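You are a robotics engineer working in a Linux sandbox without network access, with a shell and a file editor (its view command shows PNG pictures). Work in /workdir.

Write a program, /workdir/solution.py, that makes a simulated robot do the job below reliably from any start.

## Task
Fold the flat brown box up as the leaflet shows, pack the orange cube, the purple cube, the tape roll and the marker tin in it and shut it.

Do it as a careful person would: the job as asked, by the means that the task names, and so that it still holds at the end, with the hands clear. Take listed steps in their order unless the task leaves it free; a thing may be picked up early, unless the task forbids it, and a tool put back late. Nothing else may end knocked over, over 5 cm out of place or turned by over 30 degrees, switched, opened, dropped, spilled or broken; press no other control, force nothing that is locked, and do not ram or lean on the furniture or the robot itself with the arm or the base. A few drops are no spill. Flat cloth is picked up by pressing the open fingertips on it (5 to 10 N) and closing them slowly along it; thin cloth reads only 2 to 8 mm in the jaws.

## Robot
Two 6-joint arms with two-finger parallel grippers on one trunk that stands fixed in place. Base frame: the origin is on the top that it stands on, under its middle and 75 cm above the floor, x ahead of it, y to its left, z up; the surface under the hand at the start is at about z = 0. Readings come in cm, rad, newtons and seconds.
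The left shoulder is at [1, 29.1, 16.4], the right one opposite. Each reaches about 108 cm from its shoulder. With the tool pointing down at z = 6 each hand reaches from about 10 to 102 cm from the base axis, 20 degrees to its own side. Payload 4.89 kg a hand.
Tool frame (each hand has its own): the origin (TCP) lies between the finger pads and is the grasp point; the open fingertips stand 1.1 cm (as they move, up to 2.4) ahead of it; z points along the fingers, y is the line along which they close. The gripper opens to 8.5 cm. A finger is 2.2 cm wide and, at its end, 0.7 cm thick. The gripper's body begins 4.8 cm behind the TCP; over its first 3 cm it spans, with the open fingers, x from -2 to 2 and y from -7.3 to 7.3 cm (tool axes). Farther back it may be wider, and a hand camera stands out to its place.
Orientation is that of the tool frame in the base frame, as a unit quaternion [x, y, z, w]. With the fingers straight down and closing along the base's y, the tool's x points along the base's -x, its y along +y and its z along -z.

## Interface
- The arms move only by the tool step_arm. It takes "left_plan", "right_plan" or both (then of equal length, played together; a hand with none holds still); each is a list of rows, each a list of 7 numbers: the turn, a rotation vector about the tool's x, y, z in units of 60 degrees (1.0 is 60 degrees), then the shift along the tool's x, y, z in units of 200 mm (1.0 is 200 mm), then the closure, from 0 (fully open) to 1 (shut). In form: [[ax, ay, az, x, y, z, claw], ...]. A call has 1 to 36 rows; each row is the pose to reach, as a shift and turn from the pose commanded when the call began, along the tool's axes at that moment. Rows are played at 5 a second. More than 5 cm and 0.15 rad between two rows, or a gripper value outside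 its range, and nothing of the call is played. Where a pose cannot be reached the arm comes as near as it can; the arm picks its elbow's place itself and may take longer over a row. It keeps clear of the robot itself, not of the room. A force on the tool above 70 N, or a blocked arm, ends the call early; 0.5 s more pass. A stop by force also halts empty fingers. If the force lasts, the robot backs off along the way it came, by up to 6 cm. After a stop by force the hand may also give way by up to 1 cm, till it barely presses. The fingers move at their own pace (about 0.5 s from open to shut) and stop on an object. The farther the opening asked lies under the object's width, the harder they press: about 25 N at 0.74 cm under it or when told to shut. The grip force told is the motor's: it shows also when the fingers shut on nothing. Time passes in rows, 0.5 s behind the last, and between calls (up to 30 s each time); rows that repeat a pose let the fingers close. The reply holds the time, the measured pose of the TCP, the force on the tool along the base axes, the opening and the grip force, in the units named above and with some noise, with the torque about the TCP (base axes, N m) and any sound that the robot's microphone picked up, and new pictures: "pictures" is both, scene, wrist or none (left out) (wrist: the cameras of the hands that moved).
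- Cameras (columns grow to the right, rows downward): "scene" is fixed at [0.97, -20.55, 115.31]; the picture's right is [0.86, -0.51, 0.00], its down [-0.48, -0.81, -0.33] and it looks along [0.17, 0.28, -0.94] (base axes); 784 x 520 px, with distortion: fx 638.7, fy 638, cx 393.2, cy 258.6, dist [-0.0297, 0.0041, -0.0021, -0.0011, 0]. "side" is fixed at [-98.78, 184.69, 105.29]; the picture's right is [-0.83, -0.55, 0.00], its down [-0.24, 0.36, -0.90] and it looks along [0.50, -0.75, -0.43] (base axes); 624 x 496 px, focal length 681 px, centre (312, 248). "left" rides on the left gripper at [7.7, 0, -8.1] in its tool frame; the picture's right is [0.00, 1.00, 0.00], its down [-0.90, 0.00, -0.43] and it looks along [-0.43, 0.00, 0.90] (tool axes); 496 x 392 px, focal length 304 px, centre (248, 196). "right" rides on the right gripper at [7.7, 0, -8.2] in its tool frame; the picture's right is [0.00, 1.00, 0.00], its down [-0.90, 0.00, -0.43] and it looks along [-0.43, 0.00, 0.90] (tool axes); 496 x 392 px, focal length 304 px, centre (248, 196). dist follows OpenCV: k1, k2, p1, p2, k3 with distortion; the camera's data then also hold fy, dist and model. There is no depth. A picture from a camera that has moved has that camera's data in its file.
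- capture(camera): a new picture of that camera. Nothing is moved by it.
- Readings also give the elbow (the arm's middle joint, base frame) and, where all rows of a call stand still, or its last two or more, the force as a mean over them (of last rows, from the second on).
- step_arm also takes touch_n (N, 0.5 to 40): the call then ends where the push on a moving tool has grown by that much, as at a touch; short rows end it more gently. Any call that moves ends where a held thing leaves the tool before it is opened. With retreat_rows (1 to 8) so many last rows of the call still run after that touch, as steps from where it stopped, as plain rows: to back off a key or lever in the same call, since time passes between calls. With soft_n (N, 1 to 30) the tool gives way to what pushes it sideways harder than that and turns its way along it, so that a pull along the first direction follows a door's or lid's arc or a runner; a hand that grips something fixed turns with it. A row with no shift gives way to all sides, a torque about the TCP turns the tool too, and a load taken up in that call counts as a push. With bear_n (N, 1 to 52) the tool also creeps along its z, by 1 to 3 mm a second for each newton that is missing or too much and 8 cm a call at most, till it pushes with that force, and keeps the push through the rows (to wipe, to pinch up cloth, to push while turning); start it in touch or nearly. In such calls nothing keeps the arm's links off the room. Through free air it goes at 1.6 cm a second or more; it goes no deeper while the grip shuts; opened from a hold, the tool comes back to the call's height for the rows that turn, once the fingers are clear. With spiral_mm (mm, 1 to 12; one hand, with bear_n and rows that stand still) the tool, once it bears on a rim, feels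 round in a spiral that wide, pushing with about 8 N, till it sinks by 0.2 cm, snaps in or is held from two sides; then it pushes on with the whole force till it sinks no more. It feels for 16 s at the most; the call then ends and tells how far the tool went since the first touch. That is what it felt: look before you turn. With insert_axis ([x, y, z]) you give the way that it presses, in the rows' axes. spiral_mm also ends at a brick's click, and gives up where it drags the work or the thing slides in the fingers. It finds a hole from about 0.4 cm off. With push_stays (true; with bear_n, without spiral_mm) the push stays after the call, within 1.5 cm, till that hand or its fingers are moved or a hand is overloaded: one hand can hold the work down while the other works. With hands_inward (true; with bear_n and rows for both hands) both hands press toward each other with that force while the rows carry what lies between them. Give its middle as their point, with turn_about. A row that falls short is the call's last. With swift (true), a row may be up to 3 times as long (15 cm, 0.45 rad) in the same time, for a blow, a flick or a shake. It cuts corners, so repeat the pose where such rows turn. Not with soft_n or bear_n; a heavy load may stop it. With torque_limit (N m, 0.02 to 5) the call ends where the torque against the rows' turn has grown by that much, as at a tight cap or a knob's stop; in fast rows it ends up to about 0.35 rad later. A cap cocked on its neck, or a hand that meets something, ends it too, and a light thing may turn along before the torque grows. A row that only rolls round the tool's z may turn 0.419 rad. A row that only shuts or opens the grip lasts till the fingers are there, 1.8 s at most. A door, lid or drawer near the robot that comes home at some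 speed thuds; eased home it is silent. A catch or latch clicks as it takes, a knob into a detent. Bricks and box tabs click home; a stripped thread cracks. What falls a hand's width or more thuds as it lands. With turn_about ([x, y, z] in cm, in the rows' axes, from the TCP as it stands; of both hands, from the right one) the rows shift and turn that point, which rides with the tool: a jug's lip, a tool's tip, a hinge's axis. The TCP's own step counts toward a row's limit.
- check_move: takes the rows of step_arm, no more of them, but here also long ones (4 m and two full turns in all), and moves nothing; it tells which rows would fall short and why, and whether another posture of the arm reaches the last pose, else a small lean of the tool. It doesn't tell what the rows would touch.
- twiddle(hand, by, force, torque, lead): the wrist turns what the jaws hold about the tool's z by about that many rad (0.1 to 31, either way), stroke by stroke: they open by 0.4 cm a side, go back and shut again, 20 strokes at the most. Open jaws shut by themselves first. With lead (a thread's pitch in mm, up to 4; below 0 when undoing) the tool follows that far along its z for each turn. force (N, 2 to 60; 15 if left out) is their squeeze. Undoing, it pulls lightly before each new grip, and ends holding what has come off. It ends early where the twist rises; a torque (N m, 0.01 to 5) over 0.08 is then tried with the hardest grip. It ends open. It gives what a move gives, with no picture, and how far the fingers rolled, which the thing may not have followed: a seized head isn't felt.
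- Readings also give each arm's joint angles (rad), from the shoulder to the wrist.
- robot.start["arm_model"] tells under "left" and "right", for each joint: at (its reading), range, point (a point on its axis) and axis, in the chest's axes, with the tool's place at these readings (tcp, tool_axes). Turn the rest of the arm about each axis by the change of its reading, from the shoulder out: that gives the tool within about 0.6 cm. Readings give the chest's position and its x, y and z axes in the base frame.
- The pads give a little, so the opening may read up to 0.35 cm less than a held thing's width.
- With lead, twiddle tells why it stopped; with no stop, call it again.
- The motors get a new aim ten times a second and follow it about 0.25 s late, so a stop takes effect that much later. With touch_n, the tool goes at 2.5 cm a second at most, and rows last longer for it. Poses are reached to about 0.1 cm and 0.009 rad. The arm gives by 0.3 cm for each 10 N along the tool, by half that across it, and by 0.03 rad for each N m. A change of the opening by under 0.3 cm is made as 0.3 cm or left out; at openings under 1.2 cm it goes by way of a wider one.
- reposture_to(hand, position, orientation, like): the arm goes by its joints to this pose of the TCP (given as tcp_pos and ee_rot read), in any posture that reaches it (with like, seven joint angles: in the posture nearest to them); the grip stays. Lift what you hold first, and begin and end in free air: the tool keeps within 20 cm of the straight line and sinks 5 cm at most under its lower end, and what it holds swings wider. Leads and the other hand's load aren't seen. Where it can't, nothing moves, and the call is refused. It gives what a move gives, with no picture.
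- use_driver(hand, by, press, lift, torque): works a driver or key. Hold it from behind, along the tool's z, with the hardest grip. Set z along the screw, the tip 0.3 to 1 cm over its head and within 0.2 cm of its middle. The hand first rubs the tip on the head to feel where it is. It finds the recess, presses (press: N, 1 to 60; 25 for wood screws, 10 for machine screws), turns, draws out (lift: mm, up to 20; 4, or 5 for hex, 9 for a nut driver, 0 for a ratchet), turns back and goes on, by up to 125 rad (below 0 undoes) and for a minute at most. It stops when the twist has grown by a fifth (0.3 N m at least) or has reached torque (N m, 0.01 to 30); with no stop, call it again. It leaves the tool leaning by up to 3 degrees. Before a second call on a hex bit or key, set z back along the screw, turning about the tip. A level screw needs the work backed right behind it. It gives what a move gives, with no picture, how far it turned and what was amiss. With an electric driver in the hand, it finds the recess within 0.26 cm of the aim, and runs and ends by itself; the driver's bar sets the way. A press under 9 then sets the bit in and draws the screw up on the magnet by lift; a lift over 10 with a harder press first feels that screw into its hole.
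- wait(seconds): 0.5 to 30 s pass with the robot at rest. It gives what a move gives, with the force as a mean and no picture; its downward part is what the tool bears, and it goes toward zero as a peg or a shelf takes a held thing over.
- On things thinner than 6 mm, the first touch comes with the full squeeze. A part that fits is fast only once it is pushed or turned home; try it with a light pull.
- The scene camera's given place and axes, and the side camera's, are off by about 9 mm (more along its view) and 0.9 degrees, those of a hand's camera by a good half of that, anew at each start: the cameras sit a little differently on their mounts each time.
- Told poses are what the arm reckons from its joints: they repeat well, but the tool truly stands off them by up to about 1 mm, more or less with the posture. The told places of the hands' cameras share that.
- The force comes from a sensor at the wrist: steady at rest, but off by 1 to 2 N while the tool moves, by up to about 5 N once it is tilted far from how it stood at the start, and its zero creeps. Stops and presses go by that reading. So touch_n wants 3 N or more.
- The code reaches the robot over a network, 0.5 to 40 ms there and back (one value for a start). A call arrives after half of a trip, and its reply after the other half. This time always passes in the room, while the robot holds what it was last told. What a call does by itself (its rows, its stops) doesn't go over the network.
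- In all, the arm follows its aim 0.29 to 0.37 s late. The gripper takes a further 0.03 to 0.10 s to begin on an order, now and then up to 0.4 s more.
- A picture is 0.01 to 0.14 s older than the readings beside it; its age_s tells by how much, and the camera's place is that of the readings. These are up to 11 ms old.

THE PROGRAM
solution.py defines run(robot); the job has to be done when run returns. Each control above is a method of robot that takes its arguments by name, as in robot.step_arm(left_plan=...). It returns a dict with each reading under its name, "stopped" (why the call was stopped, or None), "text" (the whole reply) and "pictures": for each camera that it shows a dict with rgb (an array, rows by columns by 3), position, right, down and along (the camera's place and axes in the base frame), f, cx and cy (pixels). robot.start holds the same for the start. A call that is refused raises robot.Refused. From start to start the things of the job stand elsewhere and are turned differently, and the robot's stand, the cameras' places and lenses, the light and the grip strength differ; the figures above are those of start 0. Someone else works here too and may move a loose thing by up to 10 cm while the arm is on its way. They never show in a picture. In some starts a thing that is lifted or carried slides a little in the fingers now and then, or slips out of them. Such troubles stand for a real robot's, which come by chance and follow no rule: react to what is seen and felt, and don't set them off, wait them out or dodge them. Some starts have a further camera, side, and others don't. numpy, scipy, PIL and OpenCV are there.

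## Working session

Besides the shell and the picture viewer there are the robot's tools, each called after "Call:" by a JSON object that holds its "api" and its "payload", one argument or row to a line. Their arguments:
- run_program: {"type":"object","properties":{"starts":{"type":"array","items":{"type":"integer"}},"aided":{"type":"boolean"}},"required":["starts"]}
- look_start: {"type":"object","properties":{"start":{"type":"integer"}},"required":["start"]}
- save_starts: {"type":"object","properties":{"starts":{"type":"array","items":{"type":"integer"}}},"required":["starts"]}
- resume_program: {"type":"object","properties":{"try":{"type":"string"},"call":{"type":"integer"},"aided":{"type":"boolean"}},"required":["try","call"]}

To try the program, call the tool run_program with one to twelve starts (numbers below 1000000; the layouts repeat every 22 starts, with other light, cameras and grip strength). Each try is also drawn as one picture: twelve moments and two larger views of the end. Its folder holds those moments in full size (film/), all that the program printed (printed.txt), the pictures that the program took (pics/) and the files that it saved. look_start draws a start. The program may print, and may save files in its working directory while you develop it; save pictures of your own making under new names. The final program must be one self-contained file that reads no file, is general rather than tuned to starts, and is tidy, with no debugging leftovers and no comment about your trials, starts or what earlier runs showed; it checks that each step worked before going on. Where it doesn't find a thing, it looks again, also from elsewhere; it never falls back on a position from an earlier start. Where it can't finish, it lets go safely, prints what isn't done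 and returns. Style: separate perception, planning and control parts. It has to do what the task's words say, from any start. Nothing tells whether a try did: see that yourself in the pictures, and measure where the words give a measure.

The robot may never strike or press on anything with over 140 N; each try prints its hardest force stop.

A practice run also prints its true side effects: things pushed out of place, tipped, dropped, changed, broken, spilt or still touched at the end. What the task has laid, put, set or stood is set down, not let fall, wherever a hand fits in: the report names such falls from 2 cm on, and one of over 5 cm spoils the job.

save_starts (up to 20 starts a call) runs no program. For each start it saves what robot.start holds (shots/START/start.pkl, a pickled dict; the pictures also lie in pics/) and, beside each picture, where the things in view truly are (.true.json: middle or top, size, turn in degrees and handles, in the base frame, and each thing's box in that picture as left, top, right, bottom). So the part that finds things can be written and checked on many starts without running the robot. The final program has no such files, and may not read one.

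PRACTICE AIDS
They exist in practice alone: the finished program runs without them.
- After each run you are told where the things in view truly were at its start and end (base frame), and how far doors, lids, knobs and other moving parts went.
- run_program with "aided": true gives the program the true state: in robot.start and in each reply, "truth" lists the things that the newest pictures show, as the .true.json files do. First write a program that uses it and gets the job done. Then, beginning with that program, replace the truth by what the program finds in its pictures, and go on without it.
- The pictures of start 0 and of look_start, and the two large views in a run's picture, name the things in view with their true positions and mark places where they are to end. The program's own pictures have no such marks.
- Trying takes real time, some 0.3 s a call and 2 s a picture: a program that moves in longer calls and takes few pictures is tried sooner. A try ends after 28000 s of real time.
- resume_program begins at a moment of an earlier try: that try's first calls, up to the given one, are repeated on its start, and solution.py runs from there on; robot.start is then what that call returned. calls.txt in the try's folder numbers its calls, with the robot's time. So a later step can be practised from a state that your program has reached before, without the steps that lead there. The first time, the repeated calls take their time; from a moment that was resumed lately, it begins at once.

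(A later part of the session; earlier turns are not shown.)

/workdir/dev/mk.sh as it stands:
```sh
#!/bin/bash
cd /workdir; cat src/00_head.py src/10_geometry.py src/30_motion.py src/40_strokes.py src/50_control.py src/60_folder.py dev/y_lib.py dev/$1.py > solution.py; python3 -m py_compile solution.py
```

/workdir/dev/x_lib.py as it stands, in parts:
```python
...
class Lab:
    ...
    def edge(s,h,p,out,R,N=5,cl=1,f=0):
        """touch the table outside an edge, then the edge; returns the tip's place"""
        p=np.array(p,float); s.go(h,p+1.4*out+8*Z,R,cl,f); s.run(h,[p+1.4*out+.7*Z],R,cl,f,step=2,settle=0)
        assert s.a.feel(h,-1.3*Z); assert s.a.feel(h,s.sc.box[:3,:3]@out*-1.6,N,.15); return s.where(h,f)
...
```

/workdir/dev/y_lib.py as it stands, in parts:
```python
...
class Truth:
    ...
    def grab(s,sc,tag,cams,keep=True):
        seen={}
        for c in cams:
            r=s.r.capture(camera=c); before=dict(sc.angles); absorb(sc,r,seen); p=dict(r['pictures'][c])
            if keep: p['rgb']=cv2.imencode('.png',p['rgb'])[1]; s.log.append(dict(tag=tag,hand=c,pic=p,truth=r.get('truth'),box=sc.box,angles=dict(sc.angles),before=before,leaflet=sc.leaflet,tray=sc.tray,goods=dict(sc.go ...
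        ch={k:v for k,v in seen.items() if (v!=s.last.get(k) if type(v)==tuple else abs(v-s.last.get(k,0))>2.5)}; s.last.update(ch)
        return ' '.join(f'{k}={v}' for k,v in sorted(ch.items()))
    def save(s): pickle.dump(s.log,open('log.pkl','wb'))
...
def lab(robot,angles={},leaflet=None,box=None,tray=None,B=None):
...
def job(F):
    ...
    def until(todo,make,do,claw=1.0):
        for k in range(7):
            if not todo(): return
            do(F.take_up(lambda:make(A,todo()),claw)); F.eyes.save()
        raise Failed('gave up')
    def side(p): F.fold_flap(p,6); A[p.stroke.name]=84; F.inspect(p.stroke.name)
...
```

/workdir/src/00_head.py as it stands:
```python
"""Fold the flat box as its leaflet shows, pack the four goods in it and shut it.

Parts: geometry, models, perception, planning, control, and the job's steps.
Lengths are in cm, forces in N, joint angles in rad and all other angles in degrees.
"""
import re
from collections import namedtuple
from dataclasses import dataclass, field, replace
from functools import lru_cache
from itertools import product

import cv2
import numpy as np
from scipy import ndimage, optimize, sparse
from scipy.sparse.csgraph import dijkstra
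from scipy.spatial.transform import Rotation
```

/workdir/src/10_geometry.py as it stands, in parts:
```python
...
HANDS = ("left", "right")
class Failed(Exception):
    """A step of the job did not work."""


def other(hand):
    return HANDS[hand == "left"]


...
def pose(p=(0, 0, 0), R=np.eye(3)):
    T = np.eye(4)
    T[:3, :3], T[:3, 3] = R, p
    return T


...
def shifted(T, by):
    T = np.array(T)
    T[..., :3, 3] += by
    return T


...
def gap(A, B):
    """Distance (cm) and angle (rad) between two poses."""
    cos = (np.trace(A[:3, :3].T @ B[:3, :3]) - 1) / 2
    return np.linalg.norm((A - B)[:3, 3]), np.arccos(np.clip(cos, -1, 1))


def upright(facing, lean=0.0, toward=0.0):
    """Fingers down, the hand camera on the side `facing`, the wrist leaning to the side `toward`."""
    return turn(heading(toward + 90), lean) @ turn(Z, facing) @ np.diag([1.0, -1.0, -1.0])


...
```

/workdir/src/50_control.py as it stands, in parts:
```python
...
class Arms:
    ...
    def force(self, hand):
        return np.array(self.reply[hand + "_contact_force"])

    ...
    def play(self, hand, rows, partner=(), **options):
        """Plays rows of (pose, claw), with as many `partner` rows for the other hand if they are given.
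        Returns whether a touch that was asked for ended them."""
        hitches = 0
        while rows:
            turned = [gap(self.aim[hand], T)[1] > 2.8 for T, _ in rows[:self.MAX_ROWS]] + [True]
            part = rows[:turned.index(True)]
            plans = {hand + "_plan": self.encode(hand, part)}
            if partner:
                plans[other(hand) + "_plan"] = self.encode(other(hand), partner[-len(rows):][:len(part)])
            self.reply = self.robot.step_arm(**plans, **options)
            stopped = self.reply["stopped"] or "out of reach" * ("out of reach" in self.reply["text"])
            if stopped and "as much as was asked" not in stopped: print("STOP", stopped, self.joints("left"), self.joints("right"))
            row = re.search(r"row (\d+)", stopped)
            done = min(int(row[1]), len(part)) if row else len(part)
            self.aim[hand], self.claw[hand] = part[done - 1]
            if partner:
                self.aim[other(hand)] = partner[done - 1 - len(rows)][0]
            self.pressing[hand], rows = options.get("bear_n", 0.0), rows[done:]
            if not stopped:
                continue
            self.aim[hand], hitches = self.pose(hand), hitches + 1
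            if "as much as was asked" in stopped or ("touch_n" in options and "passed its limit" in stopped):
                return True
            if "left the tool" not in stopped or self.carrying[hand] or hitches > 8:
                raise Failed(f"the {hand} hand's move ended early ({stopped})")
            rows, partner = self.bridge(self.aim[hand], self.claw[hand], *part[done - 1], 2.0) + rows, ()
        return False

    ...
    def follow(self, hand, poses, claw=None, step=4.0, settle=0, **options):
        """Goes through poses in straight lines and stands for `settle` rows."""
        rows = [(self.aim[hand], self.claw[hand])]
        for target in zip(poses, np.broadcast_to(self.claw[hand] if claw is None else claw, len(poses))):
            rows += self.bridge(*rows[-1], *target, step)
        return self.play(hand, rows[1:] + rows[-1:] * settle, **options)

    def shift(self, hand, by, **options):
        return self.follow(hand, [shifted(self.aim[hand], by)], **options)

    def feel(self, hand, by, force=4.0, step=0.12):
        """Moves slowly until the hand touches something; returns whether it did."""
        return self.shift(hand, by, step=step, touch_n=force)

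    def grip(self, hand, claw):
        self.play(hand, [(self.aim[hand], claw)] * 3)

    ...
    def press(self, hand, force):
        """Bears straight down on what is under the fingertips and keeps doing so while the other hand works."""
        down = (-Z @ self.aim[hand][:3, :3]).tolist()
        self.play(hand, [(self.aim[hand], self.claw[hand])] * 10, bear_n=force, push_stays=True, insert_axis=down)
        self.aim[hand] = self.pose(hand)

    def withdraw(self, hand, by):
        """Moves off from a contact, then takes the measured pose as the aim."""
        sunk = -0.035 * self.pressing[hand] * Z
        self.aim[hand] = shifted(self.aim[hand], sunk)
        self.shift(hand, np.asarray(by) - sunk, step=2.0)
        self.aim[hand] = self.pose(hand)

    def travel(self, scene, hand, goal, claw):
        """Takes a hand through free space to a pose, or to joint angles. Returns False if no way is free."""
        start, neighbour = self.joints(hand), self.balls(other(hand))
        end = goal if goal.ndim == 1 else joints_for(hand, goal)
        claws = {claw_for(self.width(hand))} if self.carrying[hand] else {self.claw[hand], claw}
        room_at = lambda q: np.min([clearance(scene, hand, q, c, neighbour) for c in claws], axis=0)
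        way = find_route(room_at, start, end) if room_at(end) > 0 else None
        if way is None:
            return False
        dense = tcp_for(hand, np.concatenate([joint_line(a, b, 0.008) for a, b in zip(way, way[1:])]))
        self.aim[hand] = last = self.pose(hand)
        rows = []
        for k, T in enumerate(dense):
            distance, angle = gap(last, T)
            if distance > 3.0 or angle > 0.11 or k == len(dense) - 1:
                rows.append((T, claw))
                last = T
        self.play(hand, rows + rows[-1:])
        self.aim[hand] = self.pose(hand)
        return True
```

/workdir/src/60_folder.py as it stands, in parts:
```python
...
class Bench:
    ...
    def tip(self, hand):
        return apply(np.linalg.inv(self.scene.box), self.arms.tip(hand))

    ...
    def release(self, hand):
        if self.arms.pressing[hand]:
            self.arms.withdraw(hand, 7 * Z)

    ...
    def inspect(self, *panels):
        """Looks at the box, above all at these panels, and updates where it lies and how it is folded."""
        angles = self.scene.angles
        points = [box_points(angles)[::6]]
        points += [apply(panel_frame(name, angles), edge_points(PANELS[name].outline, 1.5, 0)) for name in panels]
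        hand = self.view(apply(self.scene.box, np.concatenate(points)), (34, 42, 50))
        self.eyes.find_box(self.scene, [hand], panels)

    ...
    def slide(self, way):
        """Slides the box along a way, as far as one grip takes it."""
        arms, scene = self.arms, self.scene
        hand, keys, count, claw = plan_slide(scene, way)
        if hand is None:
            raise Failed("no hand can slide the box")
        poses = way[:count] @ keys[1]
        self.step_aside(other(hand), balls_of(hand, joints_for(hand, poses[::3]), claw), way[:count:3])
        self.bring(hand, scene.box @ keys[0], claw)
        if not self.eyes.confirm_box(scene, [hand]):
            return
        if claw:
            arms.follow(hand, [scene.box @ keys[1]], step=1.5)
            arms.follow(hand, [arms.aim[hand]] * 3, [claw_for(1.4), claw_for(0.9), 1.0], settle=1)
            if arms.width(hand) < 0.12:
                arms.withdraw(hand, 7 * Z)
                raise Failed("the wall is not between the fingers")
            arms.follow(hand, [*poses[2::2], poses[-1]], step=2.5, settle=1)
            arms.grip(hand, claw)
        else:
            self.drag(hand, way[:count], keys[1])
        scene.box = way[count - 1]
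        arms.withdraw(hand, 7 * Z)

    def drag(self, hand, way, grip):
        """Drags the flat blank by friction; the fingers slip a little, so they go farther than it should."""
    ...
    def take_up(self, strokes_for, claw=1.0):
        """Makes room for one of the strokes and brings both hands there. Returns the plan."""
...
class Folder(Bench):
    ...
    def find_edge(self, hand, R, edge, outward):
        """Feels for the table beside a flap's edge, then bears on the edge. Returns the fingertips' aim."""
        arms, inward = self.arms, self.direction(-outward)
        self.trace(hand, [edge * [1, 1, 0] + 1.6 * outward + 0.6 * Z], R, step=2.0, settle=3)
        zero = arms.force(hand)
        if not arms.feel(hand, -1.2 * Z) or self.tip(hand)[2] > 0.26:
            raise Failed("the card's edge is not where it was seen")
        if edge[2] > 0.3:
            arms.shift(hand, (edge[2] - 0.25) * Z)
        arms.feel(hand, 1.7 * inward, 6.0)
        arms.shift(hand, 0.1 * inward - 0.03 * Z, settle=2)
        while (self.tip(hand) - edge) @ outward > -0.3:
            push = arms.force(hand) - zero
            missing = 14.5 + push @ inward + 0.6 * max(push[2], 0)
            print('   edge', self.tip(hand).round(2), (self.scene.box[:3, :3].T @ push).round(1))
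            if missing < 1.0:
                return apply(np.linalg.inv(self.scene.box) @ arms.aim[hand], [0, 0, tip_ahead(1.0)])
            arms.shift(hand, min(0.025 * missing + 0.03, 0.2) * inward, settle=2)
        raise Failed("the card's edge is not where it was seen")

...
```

```bash
cd /workdir && python3 - <<'E'
def edit(p,pairs):
    s=open(p).read()
    for a,b in pairs:
        assert s.count(a)==1,(a,s.count(a))
        s=s.replace(a,b)
    open(p,'w').write(s)
edit('src/10_geometry.py',[('''    """A step of the job did not work."""
''','''    """A step of the job did not work."""


class FellShort(Failed):
    """The robot did not take a hand all the way to a pose."""
''')])
edit('src/50_control.py',[
('''            if "left the tool" not in stopped or''','''            if stopped == "out of reach":
                raise FellShort(f"the {hand} hand did not reach its pose")
            if "left the tool" not in stopped or'''),
('''        """Bears straight down on what is under the fingertips and keeps doing so while the other hand works."""
        down = (-Z @ self.aim[hand][:3, :3]).tolist()
        self.play(hand, [(self.aim[hand], self.claw[hand])] * 10, bear_n=force, push_stays=True, insert_axis=down)
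        self.aim[hand] = self.pose(hand)
''','''        """Bears straight down on what is under the fingertips and keeps doing so while the other hand works.
        As the arm gives it also pushes sideways, so it then yields to that side."""
        options = dict(bear_n=force, push_stays=True, insert_axis=(-Z @ self.aim[hand][:3, :3]).tolist())
        self.play(hand, [(self.aim[hand], self.claw[hand])] * 10, **options)
        f0=self.force(hand); p0=self.pose(hand)[:3,3]
        self.play(hand, [(shifted(self.aim[hand], 0.02 * self.force(hand) * [1, 1, 0]), self.claw[hand])] * 4, **options)
        print('   press',f0,self.force(hand),self.pose(hand)[:3,3]-p0)
        self.aim[hand] = self.pose(hand)
'''),
('''        self.shift(hand, np.asarray(by) - sunk, step=2.0)
''','''        with suppress(FellShort):
            self.shift(hand, np.asarray(by) - sunk, step=2.0)
'''),
('''        self.play(hand, rows + rows[-1:])
        self.aim[hand] = self.pose(hand)
        return True
''','''        try:
            self.play(hand, rows + rows[-1:])
        except FellShort:
            return False
        self.aim[hand] = self.pose(hand)
        return True
''')])
edit('src/00_head.py',[("from dataclasses","from contextlib import suppress\nfrom dataclasses")])
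edit('src/60_folder.py',[
('''        if not arms.feel(hand, -1.2 * Z) or self.tip(hand)[2] > 0.26:
            raise Failed("the card's edge is not where it was seen")
        if edge[2] > 0.3:
            arms.shift(hand, (edge[2] - 0.25) * Z)
''','''        on_table = arms.feel(hand, -1.2 * Z)
        if self.tip(hand)[2] > 0.26:
            raise Failed("the card's edge is not where it was seen")
        if edge[2] > 0.3 or not on_table:
            arms.shift(hand, (edge[2] - 0.25 - self.tip(hand)[2]) * Z)
'''),
('''            arms.follow(hand, [*poses[2::2], poses[-1]], step=2.5, settle=1)
            arms.grip(hand, claw)
        else:
            self.drag(hand, way[:count], keys[1])
        scene.box = way[count - 1]
''','''            if arms.follow(hand, [*poses[2::2], poses[-1]], step=2.5, settle=1, touch_n=12.0):
                print('   BUMP', arms.force(hand))
                count = 1 + np.argmin([gap(T, arms.pose(hand))[0] + 15 * gap(T, arms.pose(hand))[1] for T in poses])
            arms.grip(hand, claw)
        else:
            self.drag(hand, way[:count], keys[1])
        scene.box = way[count - 1]
''')])
E
cat > dev/z1.py <<'E'
def run(robot):
    F,a,sc,E=lab(robot); t0=time.time()
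    try:
        for h in HANDS: a.shift(h,(44-a.pose(h)[2,3])*Z)
        for h,s in (('left',1),('right',-1)):
            for x,y,f,l,t in ((30,25,0,0,0),(38,30,180,10,180),(28,48,90,0,0),(26,62,90,0,0),(24,22,270,0,0)):
                if a.travel(sc,h,pose((x,y*s,42),upright(f*s,l,t)),0.0): E.grab(sc,'survey',[h])
                else: print('no survey',h,x,y)
        F.inspect(); job(F)
    except Failed as e: print('FAILED',e)
    finally: E.save(); print('real',time.time()-t0)
E
python3 - <<'E'
p='/workdir/dev/y_lib.py'; s=open(p).read()
s=s.replace("""            do(F.take_up(lambda:make(A,todo()),claw)); F.eyes.save()
""","""            try: do(F.take_up(lambda:make(A,todo()),claw))
            except Failed as e:
                print('RETRY',e); F.fails=getattr(F,'fails',0)+1
                if F.fails>2 or A['back']>20: raise
                for h in HANDS: F.release(h)
                for h in HANDS: F.arms.grip(h,min(F.arms.claw[h],.6)); F.arms.withdraw(h,7*Z)
                F.inspect()
            F.eyes.save()
""")
open(p,'w').write(s)
E
dev/mk.sh z1
```

```text
(no output)
```

Call:
{"api": "run_program", "payload": {
  "starts": [0,4,11,12],
  "aided": true
}}

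```text
start 0: the program ran to its end; ended at 1023 s after 484 calls; force stops 0; side effects: parcel is still touched; parcel lid is still touched; picture: runs/075_start0/film.png
truly, at the start (base frame, cm): flat brown box middle [12.2, 22.0, 0.2], turned 17.0 degrees; orange cube middle [32.2, -18.1, 2.1], turned -85.0 degrees; flat brown box inside top [12.2, 22.1, 0.3], turned 17.0 degrees; purple cube middle [32.0, -27.5, 2.1], turned -97.0 degrees; tape roll middle [21.8, -17.8, 1.4], turned -92.0 degrees; marker tin middle [21.5, -27.2, 1.9], turned -92.0 degrees; test lamp switch middle [46.7, -41.1, 3.0], turned to 7.0 degrees (shut -7.0, open 7.0); violet test lamp middle [48.6, -38.6, 4.2], turned 142.0 degrees; tracker power switch middle [49.5, -55.0, 5.1], turned to -7.0 degrees (shut -7.0, open 7.0); flat box leaflet middle [50.2, 22.2, 13.3], turned -89.0 degrees; log key middle [49.5, -60.0, 4.8], slid to -0.0 (shut 0.0, open 0.5); calibration key middle [49.5, -65.0, 4.8], slid to -0.0 (shut 0.0, open 0.5); mailer box lid middle [79.0, 5.3, 7.5], turned to -0.0 degrees (shut 0.0, open 125.0); blue marker box middle [71.5, -47.0, 3.4], turned -102.0 degrees; goods tray middle [26.6, -22.6, 0.7], turned -92.0 degrees; large mailer box middle [82.2, 5.2, 4.1], turned -91.0 degrees
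truly, at the end (base frame, cm): flat brown box middle [27.1, 3.4, 0.2], turned 51.0 degrees; orange cube middle [32.2, -18.1, 2.1], turned -85.0 degrees; flat brown box inside top [27.0, 3.5, 0.3], turned 51.0 degrees; purple cube middle [32.0, -27.5, 2.1], turned -97.0 degrees; tape roll middle [21.8, -17.8, 1.4], turned -92.0 degrees; marker tin middle [21.5, -27.2, 1.9], turned -92.0 degrees; flat brown box inner wall middle [34.2, -2.4, 2.7], turned to 88.7 degrees (shut 90.0, open 0.0); flat brown box lid flap middle [18.3, 10.7, 20.2], turned to 58.4 degrees (shut 90.0, open 0.0); flat brown box front wall middle [34.8, -2.9, 2.7], turned to 89.4 degrees (shut 90.0, open 0.0); flat brown box wall top middle [34.5, -2.7, 5.2], turned to 90.5 degrees (shut 90.0, open 0.0); flat brown box left front ear middle [30.4, -7.7, 2.7], turned to 89.6 degrees (shut 90.0, open 0.0); flat brown box lid middle [16.3, 12.4, 10.0], turned to 90.2 degrees (shut 90.0, open 0.0); flat brown box right side middle [33.1, 10.7, 2.7], turned to 90.0 degrees (shut 90.0, open 0.0); flat brown box left side middle [21.1, -3.8, 2.7], turned to 89.4 degrees (shut 90.0, open 0.0); flat brown box left lid wing middle [9.4, 3.9, 10.3], turned to 0.8 degrees (shut 90.0, open 0.0); flat brown box right lid wing middle [23.2, 20.8, 10.3], turned to 0.2 degrees (shut 90.0, open 0.0)
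truly, parts that move: test lamp switch turns from -7 (shut) to 7 (open) degrees: 7 at the start, 7 to 7 on the way, 7 at the end; tracker power switch turns from -7 (shut) to 7 (open) degrees: -7 at the start, -7 to -7 on the way, -7 at the end; log key slides from 0 (shut) to 5 (open) mm: -0 at the start, -0 to -0 on the way, -0 at the end; calibration key slides from 0 (shut) to 5 (open) mm: -0 at the start, -0 to -0 on the way, -0 at the end; mailer box lid turns from 0 (shut) to 125 (open) degrees: -0 at the start, -0 to -0 on the way, -0 at the end; flat brown box right side turns from 90 (shut) to 0 (open) degrees: 0 at the start, 0 to 144.3 on the way, 90 at the end; flat brown box right front ear turns from 90 (shut) to 0 (open) degrees: -0 at the start, -22.4 to 144.9 on the way, 89.6 at the end; flat brown box right back ear turns from 90 (shut) to 0 (open) degrees: 0 at the start, -22.4 to 149.6 on the way, 84 at the end
.0, 0) flap=105.5
   look BOX=(27.8, 17.8, 0.2, 90.0, 0) flap=58.4
  move to [12. 14.] 75.0 for swing 3.0
   look BOX=(12.1, 14.0, 0.2, 75.0, 0)
plan swing left 3.0 3.0 off 0 z [ 0.  0. -1.] t 730
   press [-3.1 -6.6 26.1] [-1.4 -3.2 24.9] [ 0.   -0.01  0.  ]
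   pin [ 0.1 -5.4  0.3] [ 0.  0. -1.] [-1.4 -3.2 24.9]
   on [ 0.  36.4  2.1] F [ 0.3  2.7 -0.2] w 2.75 flap=93.8
   ridden [ 0.  15.1 18.5] F [0.9 0.5 4.1] w 3.0 flap=98.1 lid=85.9
   look flap=58.6 lid=38.8
  move to [26.  4.] 50.0 for lid 2.5
   look BOX=(26.0, 4.0, 0.2, 50.0, 0) lid=34.8
plan lid left 2.1 1.2 off 0 z [ 0.2 -0.  -1. ] t 833
   press [-5.5 -4.6 24.8] [-1.9 -3.6 23.8] [-0.01  0.    0.  ]
   pin [ 0.  -5.4  0.3] [ 0.  0. -1.] [-1.9 -3.6 23.8]
   on [-0.  31.3 12.1] F [-0.6  1.5  0.8] w 2.81 BOX=(26.1, 4.0, 0.2, 50.0, 0) flap=92.0
   ridden [ 0.1 15.2 18.6] F [ 1.2 -0.7  2.8] w 3.16 flap=79.7 lid=87.3
   grip 3.43 6.5
STOP stopped in row 1 (left hand): the held thing left the tool; the commanded pose is now the measured one [ 0.97 -0.43  2.31  1.84  1.74 -1.29] [ 0.78  0.29  2.16  2.45  1.57 -1.67]
   grip 3.48 6.1
STOP stopped in row 1 (left hand): the held thing left the tool; the commanded pose is now the measured one [ 0.97 -0.43  2.31  1.84  1.74 -1.29] [ 0.78  0.29  2.16  2.46  1.57 -1.67]
   grip 3.48 5.9
STOP stopped in row 1 (left hand): the held thing left the tool; the commanded pose is now the measured one [ 0.97 -0.43  2.31  1.83  1.74 -1.29] [ 0.78  0.29  2.16  2.46  1.57 -1.67]
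RETRY the lid is not between the fingers
   look BOX=(26.6, 3.7, 0.2, 50.0, 0)
plan lid left 2.3 1.4 off 0 z [ 0.2 -0.  -1. ] t 908
   confirm flap=58.6
   press [-5.6 -5.9 27.3] [-3.3 -0.9 25.5] [-0.01 -0.02  0.  ]
   pin [ 0.  -5.5  0.3] [ 0.  0. -1.] [-3.3 -0.9 25.5]
   on [-0.  31.3 12.3] F [-1.8  2.1  2.5] w 2.83 flap=78.7 lid=39.8
   ridden [ 0.  15.1 18.7] F [ 1.1 -1.3  7.6] w 3.0 BOX=(26.7, 3.7, 0.2, 50.0, 0) flap=68.2 lid=93.7
   grip 3.43 6.6
   grip 3.43 6.2
   grip 3.43 6.2
RETRY the lid is not between the fingers
   look BOX=(27.1, 3.4, 0.2, 51.0, 0)
plan lid left 2.5 1.6 off 0 z [ 0.2 -0.  -1. ] t 991
   confirm flap=58.6
   press [-4.9 -4.8 24.3] [-4.5 -2.6 26.1] [0. 0. 0.]
   pin [ 0.  -5.5  0.3] [ 0.  0. -1.] [-4.5 -2.6 26.1]
   on [-0.  31.3 12.3] F [0.7 2.8 2.8] w 2.89 flap=80.3 lid=41.1
   ridden [ 0.  15.3 18.4] F [-0.4 -0.3 -1. ] w 2.83 flap=58.6 lid=93.4
   grip 0.0 20.0
RETRY the lid is not between the fingers
FAILED the lid is not between the fingers
real 1712.44873213768

start 4: the program ran to its end; ended at 1032 s after 447 calls; force stops 0; side effects: parcel is still touched; picture: runs/075_start4/film.png
truly, at the start (base frame, cm): flat brown box middle [14.8, 20.1, 0.2], turned 6.0 degrees; orange cube middle [22.8, -24.4, 2.1], turned 152.0 degrees; flat brown box inside top [14.8, 20.3, 0.3], turned 6.0 degrees; purple cube middle [15.1, -19.0, 2.1], turned 140.0 degrees; tape roll middle [28.8, -15.8, 1.4], turned 145.0 degrees; marker tin middle [21.1, -10.4, 1.9], turned 145.0 degrees; flat box leaflet middle [45.1, 23.4, 13.3], turned -87.0 degrees; violet test lamp middle [48.6, -38.6, 4.2], turned 142.0 degrees; test lamp switch middle [46.7, -41.1, 3.0], turned to 7.0 degrees (shut -7.0, open 7.0); blue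 marker box middle [71.5, -47.0, 3.4], turned -102.0 degrees; mailer box lid middle [79.0, 5.3, 7.5], turned to -0.0 degrees (shut 0.0, open 125.0); tracker power switch middle [49.5, -55.0, 5.1], turned to -7.0 degrees (shut -7.0, open 7.0); flat brown box right front ear middle [27.9, 8.9, 0.2], turned to -0.0 degrees (shut 90.0, open 0.0); log key middle [49.5, -60.0, 4.8], slid to -0.0 (shut 0.0, open 0.5); flat brown box right side middle [26.7, 21.4, 0.2], turned to 0.0 degrees (shut 90.0, open 0.0); large mailer box middle [82.2, 5.2, 4.1], turned -91.0 degrees
truly, at the end (base frame, cm): flat brown box middle [13.0, 15.1, 0.2], turned 75.0 degrees; orange cube middle [22.3, -28.8, 2.1], turned 154.0 degrees; flat brown box inside top [12.8, 15.1, 0.3], turned 75.0 degrees; purple cube middle [14.4, -23.7, 2.1], turned 142.0 degrees; tape roll middle [28.1, -20.0, 1.4], turned 148.0 degrees; marker tin middle [20.1, -15.0, 1.9], turned 147.0 degrees; flat brown box inner wall middle [21.9, 12.7, 2.7], turned to 89.7 degrees (shut 90.0, open 0.0); flat brown box front wall middle [22.6, 12.5, 2.7], turned to 89.4 degrees (shut 90.0, open 0.0); flat brown box wall top middle [22.3, 12.6, 5.2], turned to 89.5 degrees (shut 90.0, open 0.0); flat brown box right front ear middle [23.9, 18.8, 2.7], turned to 89.6 degrees (shut 90.0, open 0.0); flat brown box left front ear middle [20.6, 6.3, 2.7], turned to 89.6 degrees (shut 90.0, open 0.0); flat brown box right side middle [15.4, 24.1, 2.7], turned to 90.0 degrees (shut 90.0, open 0.0); flat brown box left side middle [10.6, 6.0, 2.7], turned to 89.3 degrees (shut 90.0, open 0.0); flat brown box lid middle [-8.8, 20.9, 5.6], turned to 35.2 degrees (shut 90.0, open 0.0); flat brown box lid flap middle [-15.5, 22.7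, 12.9], turned to 76.7 degrees (shut 90.0, open 0.0); flat brown box right back ear middle [5.2, 24.0, 2.6], turned to 83.6 degrees (shut 90.0, open 0.0)
truly, parts that move: test lamp switch turns from -7 (shut) to 7 (open) degrees: 7 at the start, 7 to 7 on the way, 7 at the end; mailer box lid turns from 0 (shut) to 125 (open) degrees: -0 at the start, -0 to -0 on the way, -0 at the end; tracker power switch turns from -7 (shut) to 7 (open) degrees: -7 at the start, -7 to -7 on the way, -7 at the end; flat brown box right front ear turns from 90 (shut) to 0 (open) degrees: -0 at the start, -18.5 to 145.7 on the way, 89.6 at the end; log key slides from 0 (shut) to 5 (open) mm: -0 at the start, -0 to -0 on the way, -0 at the end; flat brown box right side turns from 90 (shut) to 0 (open) degrees: 0 at the start, 0 to 142.9 on the way, 90 at the end; calibration key slides from 0 (shut) to 5 (open) mm: -0 at the start, -0 to -0 on the way, -0 at the end; flat brown box right back ear turns from 90 (shut) to 0 (open) degrees: 0 at the start, -18.5 to 148.9 on the way, 83.6 at the end
3.8 45.9]
   ratchet [-6.  -9.5  5.2] F [-3.4  3.8 45.6] w 0.0 inner=89.9 rim=90.6
   ratchet [-6.  -9.5  5.2] F [-2.8  3.4 45.1] w 0.0 BOX=(16.0, 16.1, 0.2, 75.0, 0)
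   ratchet [-5.9 -9.5  5.2] F [-1.7  3.3 44.8] w 0.0 
   look BOX=(15.9, 15.9, 0.2, 75.0, 0) Rside=89.4
plan flap left 1.8 1.2 off 0 z [ 0.  0. -1.] t 680
   press [ -4.6 -12.9  49.3] [-2.9 -2.4 48.8] [ 0.   -0.01  0.  ]
   pin [ 0.  18.7  0.3] [ 0.   0.4 -0.9] [-2.9 -2.4 48.8]
   edge [-0.01 38.44 -0.26] [-0.8  4.6 -1.4]
   edge [-0.01 38.41 -0.23] [-1.5 10.3 -1.3]
   edge [-0.   38.4  -0.28] [ 0.5 13.7 -0.7]
   peak [-0.1 33.3  3.6] F [ 2.8 -1.6 17.4] w 0.0 BOX=(16.0, 15.9, 0.2, 75.0, 0) flap=106.1
   look BOX=(16.0, 15.8, 0.2, 75.0, 0) flap=59.3
  move to [12. 16.] 80.0 for swing 3.0
   look BOX=(12.0, 16.0, 0.2, 80.0, 0)
plan swing left 3.0 3.0 off 0 z [ 0.  0. -1.] t 747
   press [-3.1 -6.7 25.6] [-2.6 -2.1 24.5] [ 0.   -0.01  0.01]
   pin [ 0.1 -5.5  0.3] [ 0.  0. -1.] [-2.6 -2.1 24.5]
   on [-0.  36.5  2. ] F [-1.3  3.   0.1] w 2.77 flap=92.3
   ridden [ 0.  15.2 18.5] F [-0.7  0.2  4.1] w 3.03 flap=98.4 lid=85.7
  move to [13. 15.] 75.0 for lid 1.7
   confirm flap=59.6
   look BOX=(13.1, 15.0, 0.2, 75.0, 0)
plan lid left 1.6 0.4 off 0 z [ 0.2 -0.  -1. ] t 835
   press [-3.2 -7.  26.5] [-0.6 -0.3 24.2] [ 0.   -0.02  0.01]
   pin [ 0.  -5.5  0.3] [ 0.  0. -1.] [-0.6 -0.3 24.2]
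   on [-0.  28.2 15. ] F [-0.1 -0.2  0.4] w 2.81 lid=37.3
   ridden [-0.  15.2 18.5] F [-1.   0.3  3.1] w 2.85 flap=108.3 lid=75.5
   grip 0.0 19.1
RETRY the lid is not between the fingers
   look BOX=(16.2, 11.7, 0.2, 71.0, 0)
  move to [13. 15.] 75.0 for lid 1.7
   look BOX=(13.0, 15.1, 0.2, 75.0, 0)
plan lid left 1.6 0.4 off 0 z [ 0.2 -0.  -1. ] t 930
   confirm flap=76.8
   press [-3.6 -6.3 24.1] [-1.2  0.3 24.4] [-0.01 -0.02  0.  ]
   pin [ 0.1 -5.5  0.3] [ 0.  0. -1.] [-1.2  0.3 24.4]
   on [-0.  28.1 15.1] F [ 0.3 -0.2  0.3] w 2.81 lid=36.6
   ridden [-0.  15.2 18.4] F [-0.1 -0.   0.2] w 2.81 
   grip 0.0 21.9
RETRY the lid is not between the fingers
   look BOX=(13.0, 15.0, 0.2, 75.0, 0)
plan lid left 1.7 0.5 off 0 z [ 0.2 -0.  -1. ] t 974
   press [-3.5 -6.1 23.9] [-3.7 -2.3 24.8] [ 0.   -0.01  0.  ]
   pin [ 0.  -5.4  0.3] [ 0.  0. -1.] [-3.7 -2.3 24.8]
   on [-0. 28. 15.] F [-0.4 -0.2  0.6] w 2.81 BOX=(13.0, 15.1, 0.2, 75.0, 0)
   ridden [ 0.  15.2 18.4] F [ 0.2 -0.  -0.2] w 2.81 
   grip 0.0 21.8
RETRY the lid is not between the fingers
FAILED the lid is not between the fingers
real 1799.5347509384155

start 11: the program ran to its end; ended at 926 s after 477 calls; force stops 0; side effects: parcel lid is still touched; picture: runs/075_start11/film.png
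truly, at the start (base frame, cm): flat brown box middle [9.6, -22.1, 0.2], turned 10.0 degrees; orange cube middle [13.2, -61.8, 2.1], turned -40.0 degrees; flat brown box inside top [9.6, -22.0, 0.3], turned 10.0 degrees; purple cube middle [19.5, -68.7, 2.1], turned -52.0 degrees; tape roll middle [5.4, -68.9, 1.4], turned -47.0 degrees; marker tin middle [11.8, -75.8, 1.9], turned -47.0 degrees; flat box leaflet middle [49.2, -23.0, 13.3], turned -90.0 degrees; small white box middle [48.1, 10.1, 3.4], turned -90.0 degrees; mailer box lid middle [74.0, -39.7, 7.5], turned to -0.0 degrees (shut 0.0, open 125.0); violet test lamp middle [43.6, -83.6, 4.2], turned 142.0 degrees; flat brown box right back ear middle [19.1, -7.8, 0.2], turned to 0.0 degrees (shut 90.0, open 0.0); large mailer box middle [77.2, -39.8, 4.1], turned -91.0 degrees; flat brown box right side middle [21.3, -20.0, 0.2], turned to 0.0 degrees (shut 90.0, open 0.0); test lamp switch middle [41.7, -86.1, 3.0], turned to 7.0 degrees (shut -7.0, open 7.0); flat brown box right lid wing middle [15.9, 4.1, 0.2], turned to 0.0 degrees (shut 90.0, open 0.0); flat brown box right front ear middle [23.5, -32.3, 0.2], turned to -0.0 degrees (shut 90.0, open 0.0)
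truly, at the end (base frame, cm): flat brown box middle [26.6, -18.0, 0.2], turned 5.0 degrees; orange cube middle [30.6, -21.2, 2.0], turned 35.0 degrees; flat brown box inside top [26.5, -17.8, 0.3], turned 5.0 degrees; purple cube middle [30.1, -13.8, 2.0], turned 49.0 degrees; tape roll middle [22.4, -14.5, 1.3], turned 124.0 degrees; marker tin middle [23.1, -21.9, 1.8], turned 110.0 degrees; flat brown box lid middle [26.2, -13.3, 12.4], turned to 48.4 degrees (shut 90.0, open 0.0); flat brown box lid flap middle [26.8, -20.5, 17.9], turned to 103.9 degrees (shut 90.0, open 0.0); flat brown box left lid wing middle [17.1, -15.8, 11.4], turned to 80.7 degrees (shut 90.0, open 0.0); flat brown box right lid wing middle [35.3, -14.3, 11.4], turned to 86.5 degrees (shut 90.0, open 0.0); flat brown box wall top middle [27.4, -27.6, 5.2], turned to 88.7 degrees (shut 90.0, open 0.0); flat brown box back wall middle [25.7, -7.7, 2.6], turned to 81.2 degrees (shut 90.0, open 0.0); flat brown box left back ear middle [19.1, -9.0, 2.7], turned to 88.9 degrees (shut 90.0, open 0.0); flat brown box right front ear middle [33.9, -27.0, 2.7], turned to 89.6 degrees (shut 90.0, open 0.0); flat brown box left side middle [17.2, -18.8, 2.7], turned to 89.1 degrees (shut 90.0, open 0.0); flat brown box front wall middle [27.4, -27.9, 2.7], turned to 89.4 degrees (shut 90.0, open 0.0)
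truly, parts that move: mailer box lid turns from 0 (shut) to 125 (open) degrees: -0 at the start, -0 to -0 on the way, -0 at the end; flat brown box right back ear turns from 90 (shut) to 0 (open) degrees: 0 at the start, -19.4 to 147.2 on the way, 85.4 at the end; flat brown box right side turns from 90 (shut) to 0 (open) degrees: 0 at the start, 0 to 143.2 on the way, 89.1 at the end; test lamp switch turns from -7 (shut) to 7 (open) degrees: 7 at the start, 7 to 7 on the way, 7 at the end; flat brown box right lid wing turns from 90 (shut) to 0 (open) degrees: 0 at the start, 0 to 148.3 on the way, 86.5 at the end; flat brown box right front ear turns from 90 (shut) to 0 (open) degrees: -0 at the start, -19.5 to 144.3 on the way, 89.6 at the end; table scale tare button slides from 0 (shut) to 2 (open) mm: -0 at the start, -0 to -0 on the way, -0 at the end; flat brown box back wall turns from 90 (shut) to 0 (open) degrees: -0 at the start, -0.6 to 81.2 on the way, 81.2 at the end
ng [10.4  8.4 18.9] F [9.2 4.1 0.7] w 0.0 BOX=(17.3, -13.3, 0.7, -20.0, 3) Rwing=59.7 back=56.1
       1.21 [-0.01, 0.12, -0.63]
   wing [ 6.8  8.9 18.9] F [ 7.8 -3.3 -0.1] w 0.0 BOX=(17.7, -15.2, 1.5, -11.0, 8) Rwing=148.3 back=49.9 lid=27.7
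       0.68 [0.15, 0.01, 0.07]
   wing [-12.   11.8  18.9] F [1.  7.5 0.5] w 0.0 BOX=(23.3, -16.2, 0.7, -4.0, 3) Lwing=12.5 Rwing=86.6 back=53.1 lid=23.8
       0.96 [-0.17, -0.09, 0.84]
   wing [-11.9  10.6  19. ] F [0.6 8.4 0.1] w 0.0 BOX=(24.1, -15.7, 0.6, -1.0, 2) Lwing=18.8
       1.27 [-0.19, -0.07, 0.99]
   wing [-11.4   9.5  19. ] F [-3.9  9.   0.9] w 0.0 BOX=(24.8, -15.5, 0.6, 1.0, 2) Lwing=32.0
       1.36 [-0.18, -0.25, 1.05]
   wing [-10.3   8.3  18.9] F [-11.    3.2   1. ] w 0.0 BOX=(26.6, -15.3, 0.7, 5.0, 4) Lwing=51.4
       1.33 [-0.03, -0.45, 0.74]
   wing [-7.5  8.9 18.2] F [-30.9   1.1 -13.9] w 0.0 BOX=(31.0, -17.0, 2.7, 0.0, 16) Lwing=104.2
       0.78 [-0.43, -0.43, 0.77]
   look BOX=(26.6, -17.8, 0.2, 4.0, 0) Lwing=81.7 back=41.3 flap=104.3 lid=16.9
pack tape roll right 2.5 2.5 [-3.8   3.8   2.62] [ 0.  0. -1.] 743
   took tape roll 5.08 27.6 [-0.5  0.7  1. ]
   put tape roll [-3.77  3.77  0.3 ] 5.05 [0.3 0.5 0.5]
   look tape roll=(-3.7, 3.8, 0.4)
pack marker tin right 2.5 2.5 [3.8  3.8  2.64] [ 0.  0. -1.] 778
   took marker tin 0.0 19.8 [-0.3  0.8  0.2]
FAILED the marker tin is not between the fingers
pack marker tin right 2.5 1.7 [-3.64 -3.44  2.83] [-0.15 -0.15 -0.98] 800
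   took marker tin 4.84 27.4 [1.1 0.7 0.1]
   put marker tin [-3.88 -3.77  0.65] 4.84 [-0.1  0.5  1.1]
   look marker tin=(-3.8, -3.6, 0.4)
pack orange cube right 2.0 1.3 [ 3.99 -3.49  3.03] [-0.18 -0.1  -0.98] 830
   took orange cube 3.41 27.5 [0.9 0.6 0.8]
   put orange cube [ 3.63 -3.75  0.78] 3.41 [1.  0.3 0.6]
   look orange cube=(3.9, -3.6, 0.3)
pack purple cube right 2.2 2.2 [3.8  3.8  2.85] [ 0.  0. -1.] 860
   took purple cube 3.41 27.6 [ 0.4  0.4 -0.1]
   put purple cube [3.87 3.77 0.48] 3.41 [0.4 0.3 0.5]
   look marker tin=(-3.8, -3.5, 0.4) purple cube=(3.9, 3.8, 0.3)
plan shut left 2.0 1.4 off -2 z [-0.  -0.2 -1. ] t 892
   press [-4.4  1.5 21.4] [-1.5  2.1 20.7] [ 0.   -0.01  0.  ]
   pin [ 5.  -9.6  5.4] [-0.3  0.3 -0.9] [-1.5  2.1 20.7]
   half [-2.   2.7 15.8] F [-1.4  0.8  1.8] w 0.0 BOX=(26.6, -18.0, 0.2, 5.0, 0) lid=48.6 marker tin=(-3.8, -3.6, 0.4) orange cube=(3.7, -3.5, 0.3) purple cube=(3.8, 3.8, 0.3) tape roll=(-3.9, 3.9, 0.4)
RETRY the lid is caught
FAILED the lid is caught
real 1503.0157883167267

start 12: the program ran to its end; ended at 939 s after 444 calls; force stops 0; side effects: parcel is still touched; picture: runs/075_start12/film.png
truly, at the start (base frame, cm): flat brown box middle [18.9, 22.6, 0.2], turned -29.0 degrees; orange cube middle [19.5, -12.9, 2.1], turned 20.0 degrees; flat brown box inside top [18.9, 22.8, 0.3], turned -29.0 degrees; purple cube middle [28.7, -10.7, 2.1], turned 8.0 degrees; tape roll middle [22.0, -23.1, 1.4], turned 13.0 degrees; marker tin middle [31.1, -20.9, 1.9], turned 13.0 degrees; flat box leaflet middle [53.3, 21.9, 13.3], turned -99.0 degrees; mailer box lid middle [79.0, 5.3, 7.5], turned to -0.0 degrees (shut 0.0, open 125.0); blue marker box middle [71.5, -47.0, 3.4], turned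 -102.0 degrees; violet test lamp middle [48.6, -38.6, 4.2], turned 142.0 degrees; large mailer box middle [82.2, 5.2, 4.1], turned -91.0 degrees; test lamp switch middle [46.7, -41.1, 3.0], turned to 7.0 degrees (shut -7.0, open 7.0); flat brown box right lid wing middle [40.3, 39.0, 0.2], turned to 0.0 degrees (shut 90.0, open 0.0); flat brown box right back ear middle [35.3, 27.8, 0.2], turned to 0.0 degrees (shut 90.0, open 0.0); small white box middle [53.1, 55.1, 3.4], turned -90.0 degrees; flat brown box right side middle [29.3, 16.9, 0.2], turned to 0.0 degrees (shut 90.0, open 0.0)
truly, at the end (base frame, cm): flat brown box middle [13.0, 15.1, 0.2], turned 75.0 degrees; orange cube middle [19.5, -12.9, 2.1], turned 20.0 degrees; flat brown box inside top [12.8, 15.2, 0.3], turned 75.0 degrees; purple cube middle [28.7, -10.7, 2.1], turned 8.0 degrees; tape roll middle [22.0, -23.1, 1.4], turned 13.0 degrees; marker tin middle [31.1, -20.9, 1.9], turned 13.0 degrees; flat brown box inner wall middle [21.9, 12.7, 2.7], turned to 91.1 degrees (shut 90.0, open 0.0); flat brown box front wall middle [22.6, 12.5, 2.7], turned to 89.4 degrees (shut 90.0, open 0.0); flat brown box wall top middle [22.3, 12.6, 5.2], turned to 88.1 degrees (shut 90.0, open 0.0); flat brown box right front ear middle [23.9, 18.9, 2.7], turned to 89.6 degrees (shut 90.0, open 0.0); flat brown box left front ear middle [20.5, 6.3, 2.7], turned to 89.6 degrees (shut 90.0, open 0.0); flat brown box right side middle [15.4, 24.2, 2.7], turned to 89.8 degrees (shut 90.0, open 0.0); flat brown box left side middle [10.5, 6.0, 2.7], turned to 89.2 degrees (shut 90.0, open 0.0); flat brown box lid middle [-8.9, 21.0, 5.5], turned to 34.8 degrees (shut 90.0, open 0.0); flat brown box lid flap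 middle [-15.7, 22.9, 12.9], turned to 72.0 degrees (shut 90.0, open 0.0); flat brown box right back ear middle [5.2, 24.1, 2.7], turned to 84.4 degrees (shut 90.0, open 0.0)
truly, parts that move: mailer box lid turns from 0 (shut) to 125 (open) degrees: -0 at the start, -0 to -0 on the way, -0 at the end; test lamp switch turns from -7 (shut) to 7 (open) degrees: 7 at the start, 7 to 7 on the way, 7 at the end; flat brown box right lid wing turns from 90 (shut) to 0 (open) degrees: 0 at the start, 0 to 4.1 on the way, 1.7 at the end; flat brown box right back ear turns from 90 (shut) to 0 (open) degrees: 0 at the start, -23.5 to 150.5 on the way, 84.4 at the end; flat brown box right side turns from 90 (shut) to 0 (open) degrees: 0 at the start, 0 to 144.7 on the way, 89.8 at the end; flat brown box back wall turns from 90 (shut) to 0 (open) degrees: -0 at the start, -1.6 to 1.2 on the way, -0 at the end; flat brown box lid turns from 90 (shut) to 0 (open) degrees: 0 at the start, -2.1 to 85.4 on the way, 34.8 at the end; flat brown box left lid wing turns from 90 (shut) to 0 (open) degrees: 0 at the start, 0 to 0.1 on the way, 0 at the end
-5.9 -9.5  5.3] F [-4.8  2.4 44.2] w 0.0 BOX=(11.9, 16.0, 0.2, 60.0, 1) Lside=89.3 Rside=89.3 inner=89.7 rim=90.9
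   ratchet [-5.9 -9.5  5.3] F [-4.6  2.6 44.1] w 0.0 
   look BOX=(11.9, 15.8, 0.2, 60.0, 0)
plan flap left 2.2 1.6 off 0 z [ 0.  0. -1.] t 562
   press [ -1.5 -13.5  49.8] [-1.3 -4.9 50. ] [ 0.   -0.02  0.  ]
   pin [-0.1 18.7  0.3] [ 0.   0.4 -0.9] [-1.3 -4.9 50. ]
   edge [-0.   38.48 -0.3 ] [1.7 3.5 0.1]
   edge [ 0.   38.45 -0.27] [ 1.5 12.  -0.7]
   edge [ 0.   38.44 -0.22] [ 1.4 13.4 -1. ]
   edge [-0.   38.43 -0.27] [ 2.9 16.7  0. ]
   peak [-0.1 33.3  3.3] F [1.1 1.2 8.7] w 0.0 BOX=(11.9, 15.9, 0.3, 60.0, 1) flap=107.8
   look BOX=(11.9, 15.7, 0.2, 60.0, 0) flap=60.2
  move to [12. 16.] 80.0 for swing 3.0
   look BOX=(11.9, 16.1, 0.2, 80.0, 0) rim=88.3
plan swing left 3.0 3.0 off 0 z [ 0.  0. -1.] t 642
   press [-2.5 -7.4 25.2] [-2.2 -3.7 26.1] [ 0.   -0.01  0.  ]
   pin [ 0.  -5.5  0.3] [ 0.  0. -1.] [-2.2 -3.7 26.1]
   on [-0.  36.5  2. ] F [-0.2  3.3  0. ] w 2.8 flap=92.0
   ridden [ 0.  15.2 18.5] F [0.4 1.1 3.9] w 3.0 flap=100.9 lid=85.4
   look BOX=(11.9, 16.0, 0.2, 80.0, 0)
  move to [13. 13.] 70.0 for lid 1.2
   confirm flap=60.5
   look BOX=(13.0, 13.0, 0.2, 70.0, 0)
plan lid left 1.2 0.3 off 0 z [ 0.  0. -1.] t 744
   press [-2.6 -7.  26. ] [ 0.  -1.  24.2] [-0.01 -0.02  0.  ]
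   pin [ 0.  -5.5  0.3] [ 0.  0. -1.] [ 0.  -1.  24.2]
   on [ 0.  28.3 14.9] F [0.4 0.8 0.2] w 2.84 flap=63.1 lid=35.9
   ridden [-0.  15.2 18.4] F [0.9 1.5 1.6] w 2.84 BOX=(13.0, 12.8, 0.2, 72.0, 0) flap=105.3 lid=73.0
   grip 0.0 27.3
RETRY the lid is not between the fingers
   look BOX=(15.9, 9.2, 0.2, 66.0, 0) flap=72.1
  move to [13. 15.] 75.0 for lid 1.7
   look BOX=(12.9, 15.1, 0.2, 75.0, 0)
plan lid left 1.6 0.4 off 0 z [ 0.2 -0.  -1. ] t 837
   press [-1.7 -7.4 25.9] [-2.  -2.6 24.5] [-0.01  0.    0.  ]
   pin [ 0.1 -5.5  0.3] [ 0.  0. -1.] [-2.  -2.6 24.5]
   on [ 0.  28.5 14.8] F [-0.2  0.9 -0.3] w 2.8 BOX=(13.0, 15.1, 0.2, 75.0, 0) lid=35.7
   ridden [ 0.1 15.2 18.4] F [-0.5  0.9 -0.5] w 2.8 
   grip 0.0 27.9
RETRY the lid is not between the fingers
plan lid left 1.6 0.4 off 0 z [ 0.2 -0.  -1. ] t 880
   press [-2.2 -7.2 25. ] [-1.8 -3.  24.5] [ 0.   -0.01  0.  ]
   pin [ 0.1 -5.5  0.3] [ 0.  0. -1.] [-1.8 -3.  24.5]
   on [ 0.  28.  15.1] F [-0.3  0.7 -0.4] w 2.8 
   ridden [ 0.  15.2 18.4] F [-0.1  0.4 -0.4] w 2.8 
   grip 0.0 27.2
RETRY the lid is not between the fingers
FAILED the lid is not between the fingers
real 1600.8592193126678
```

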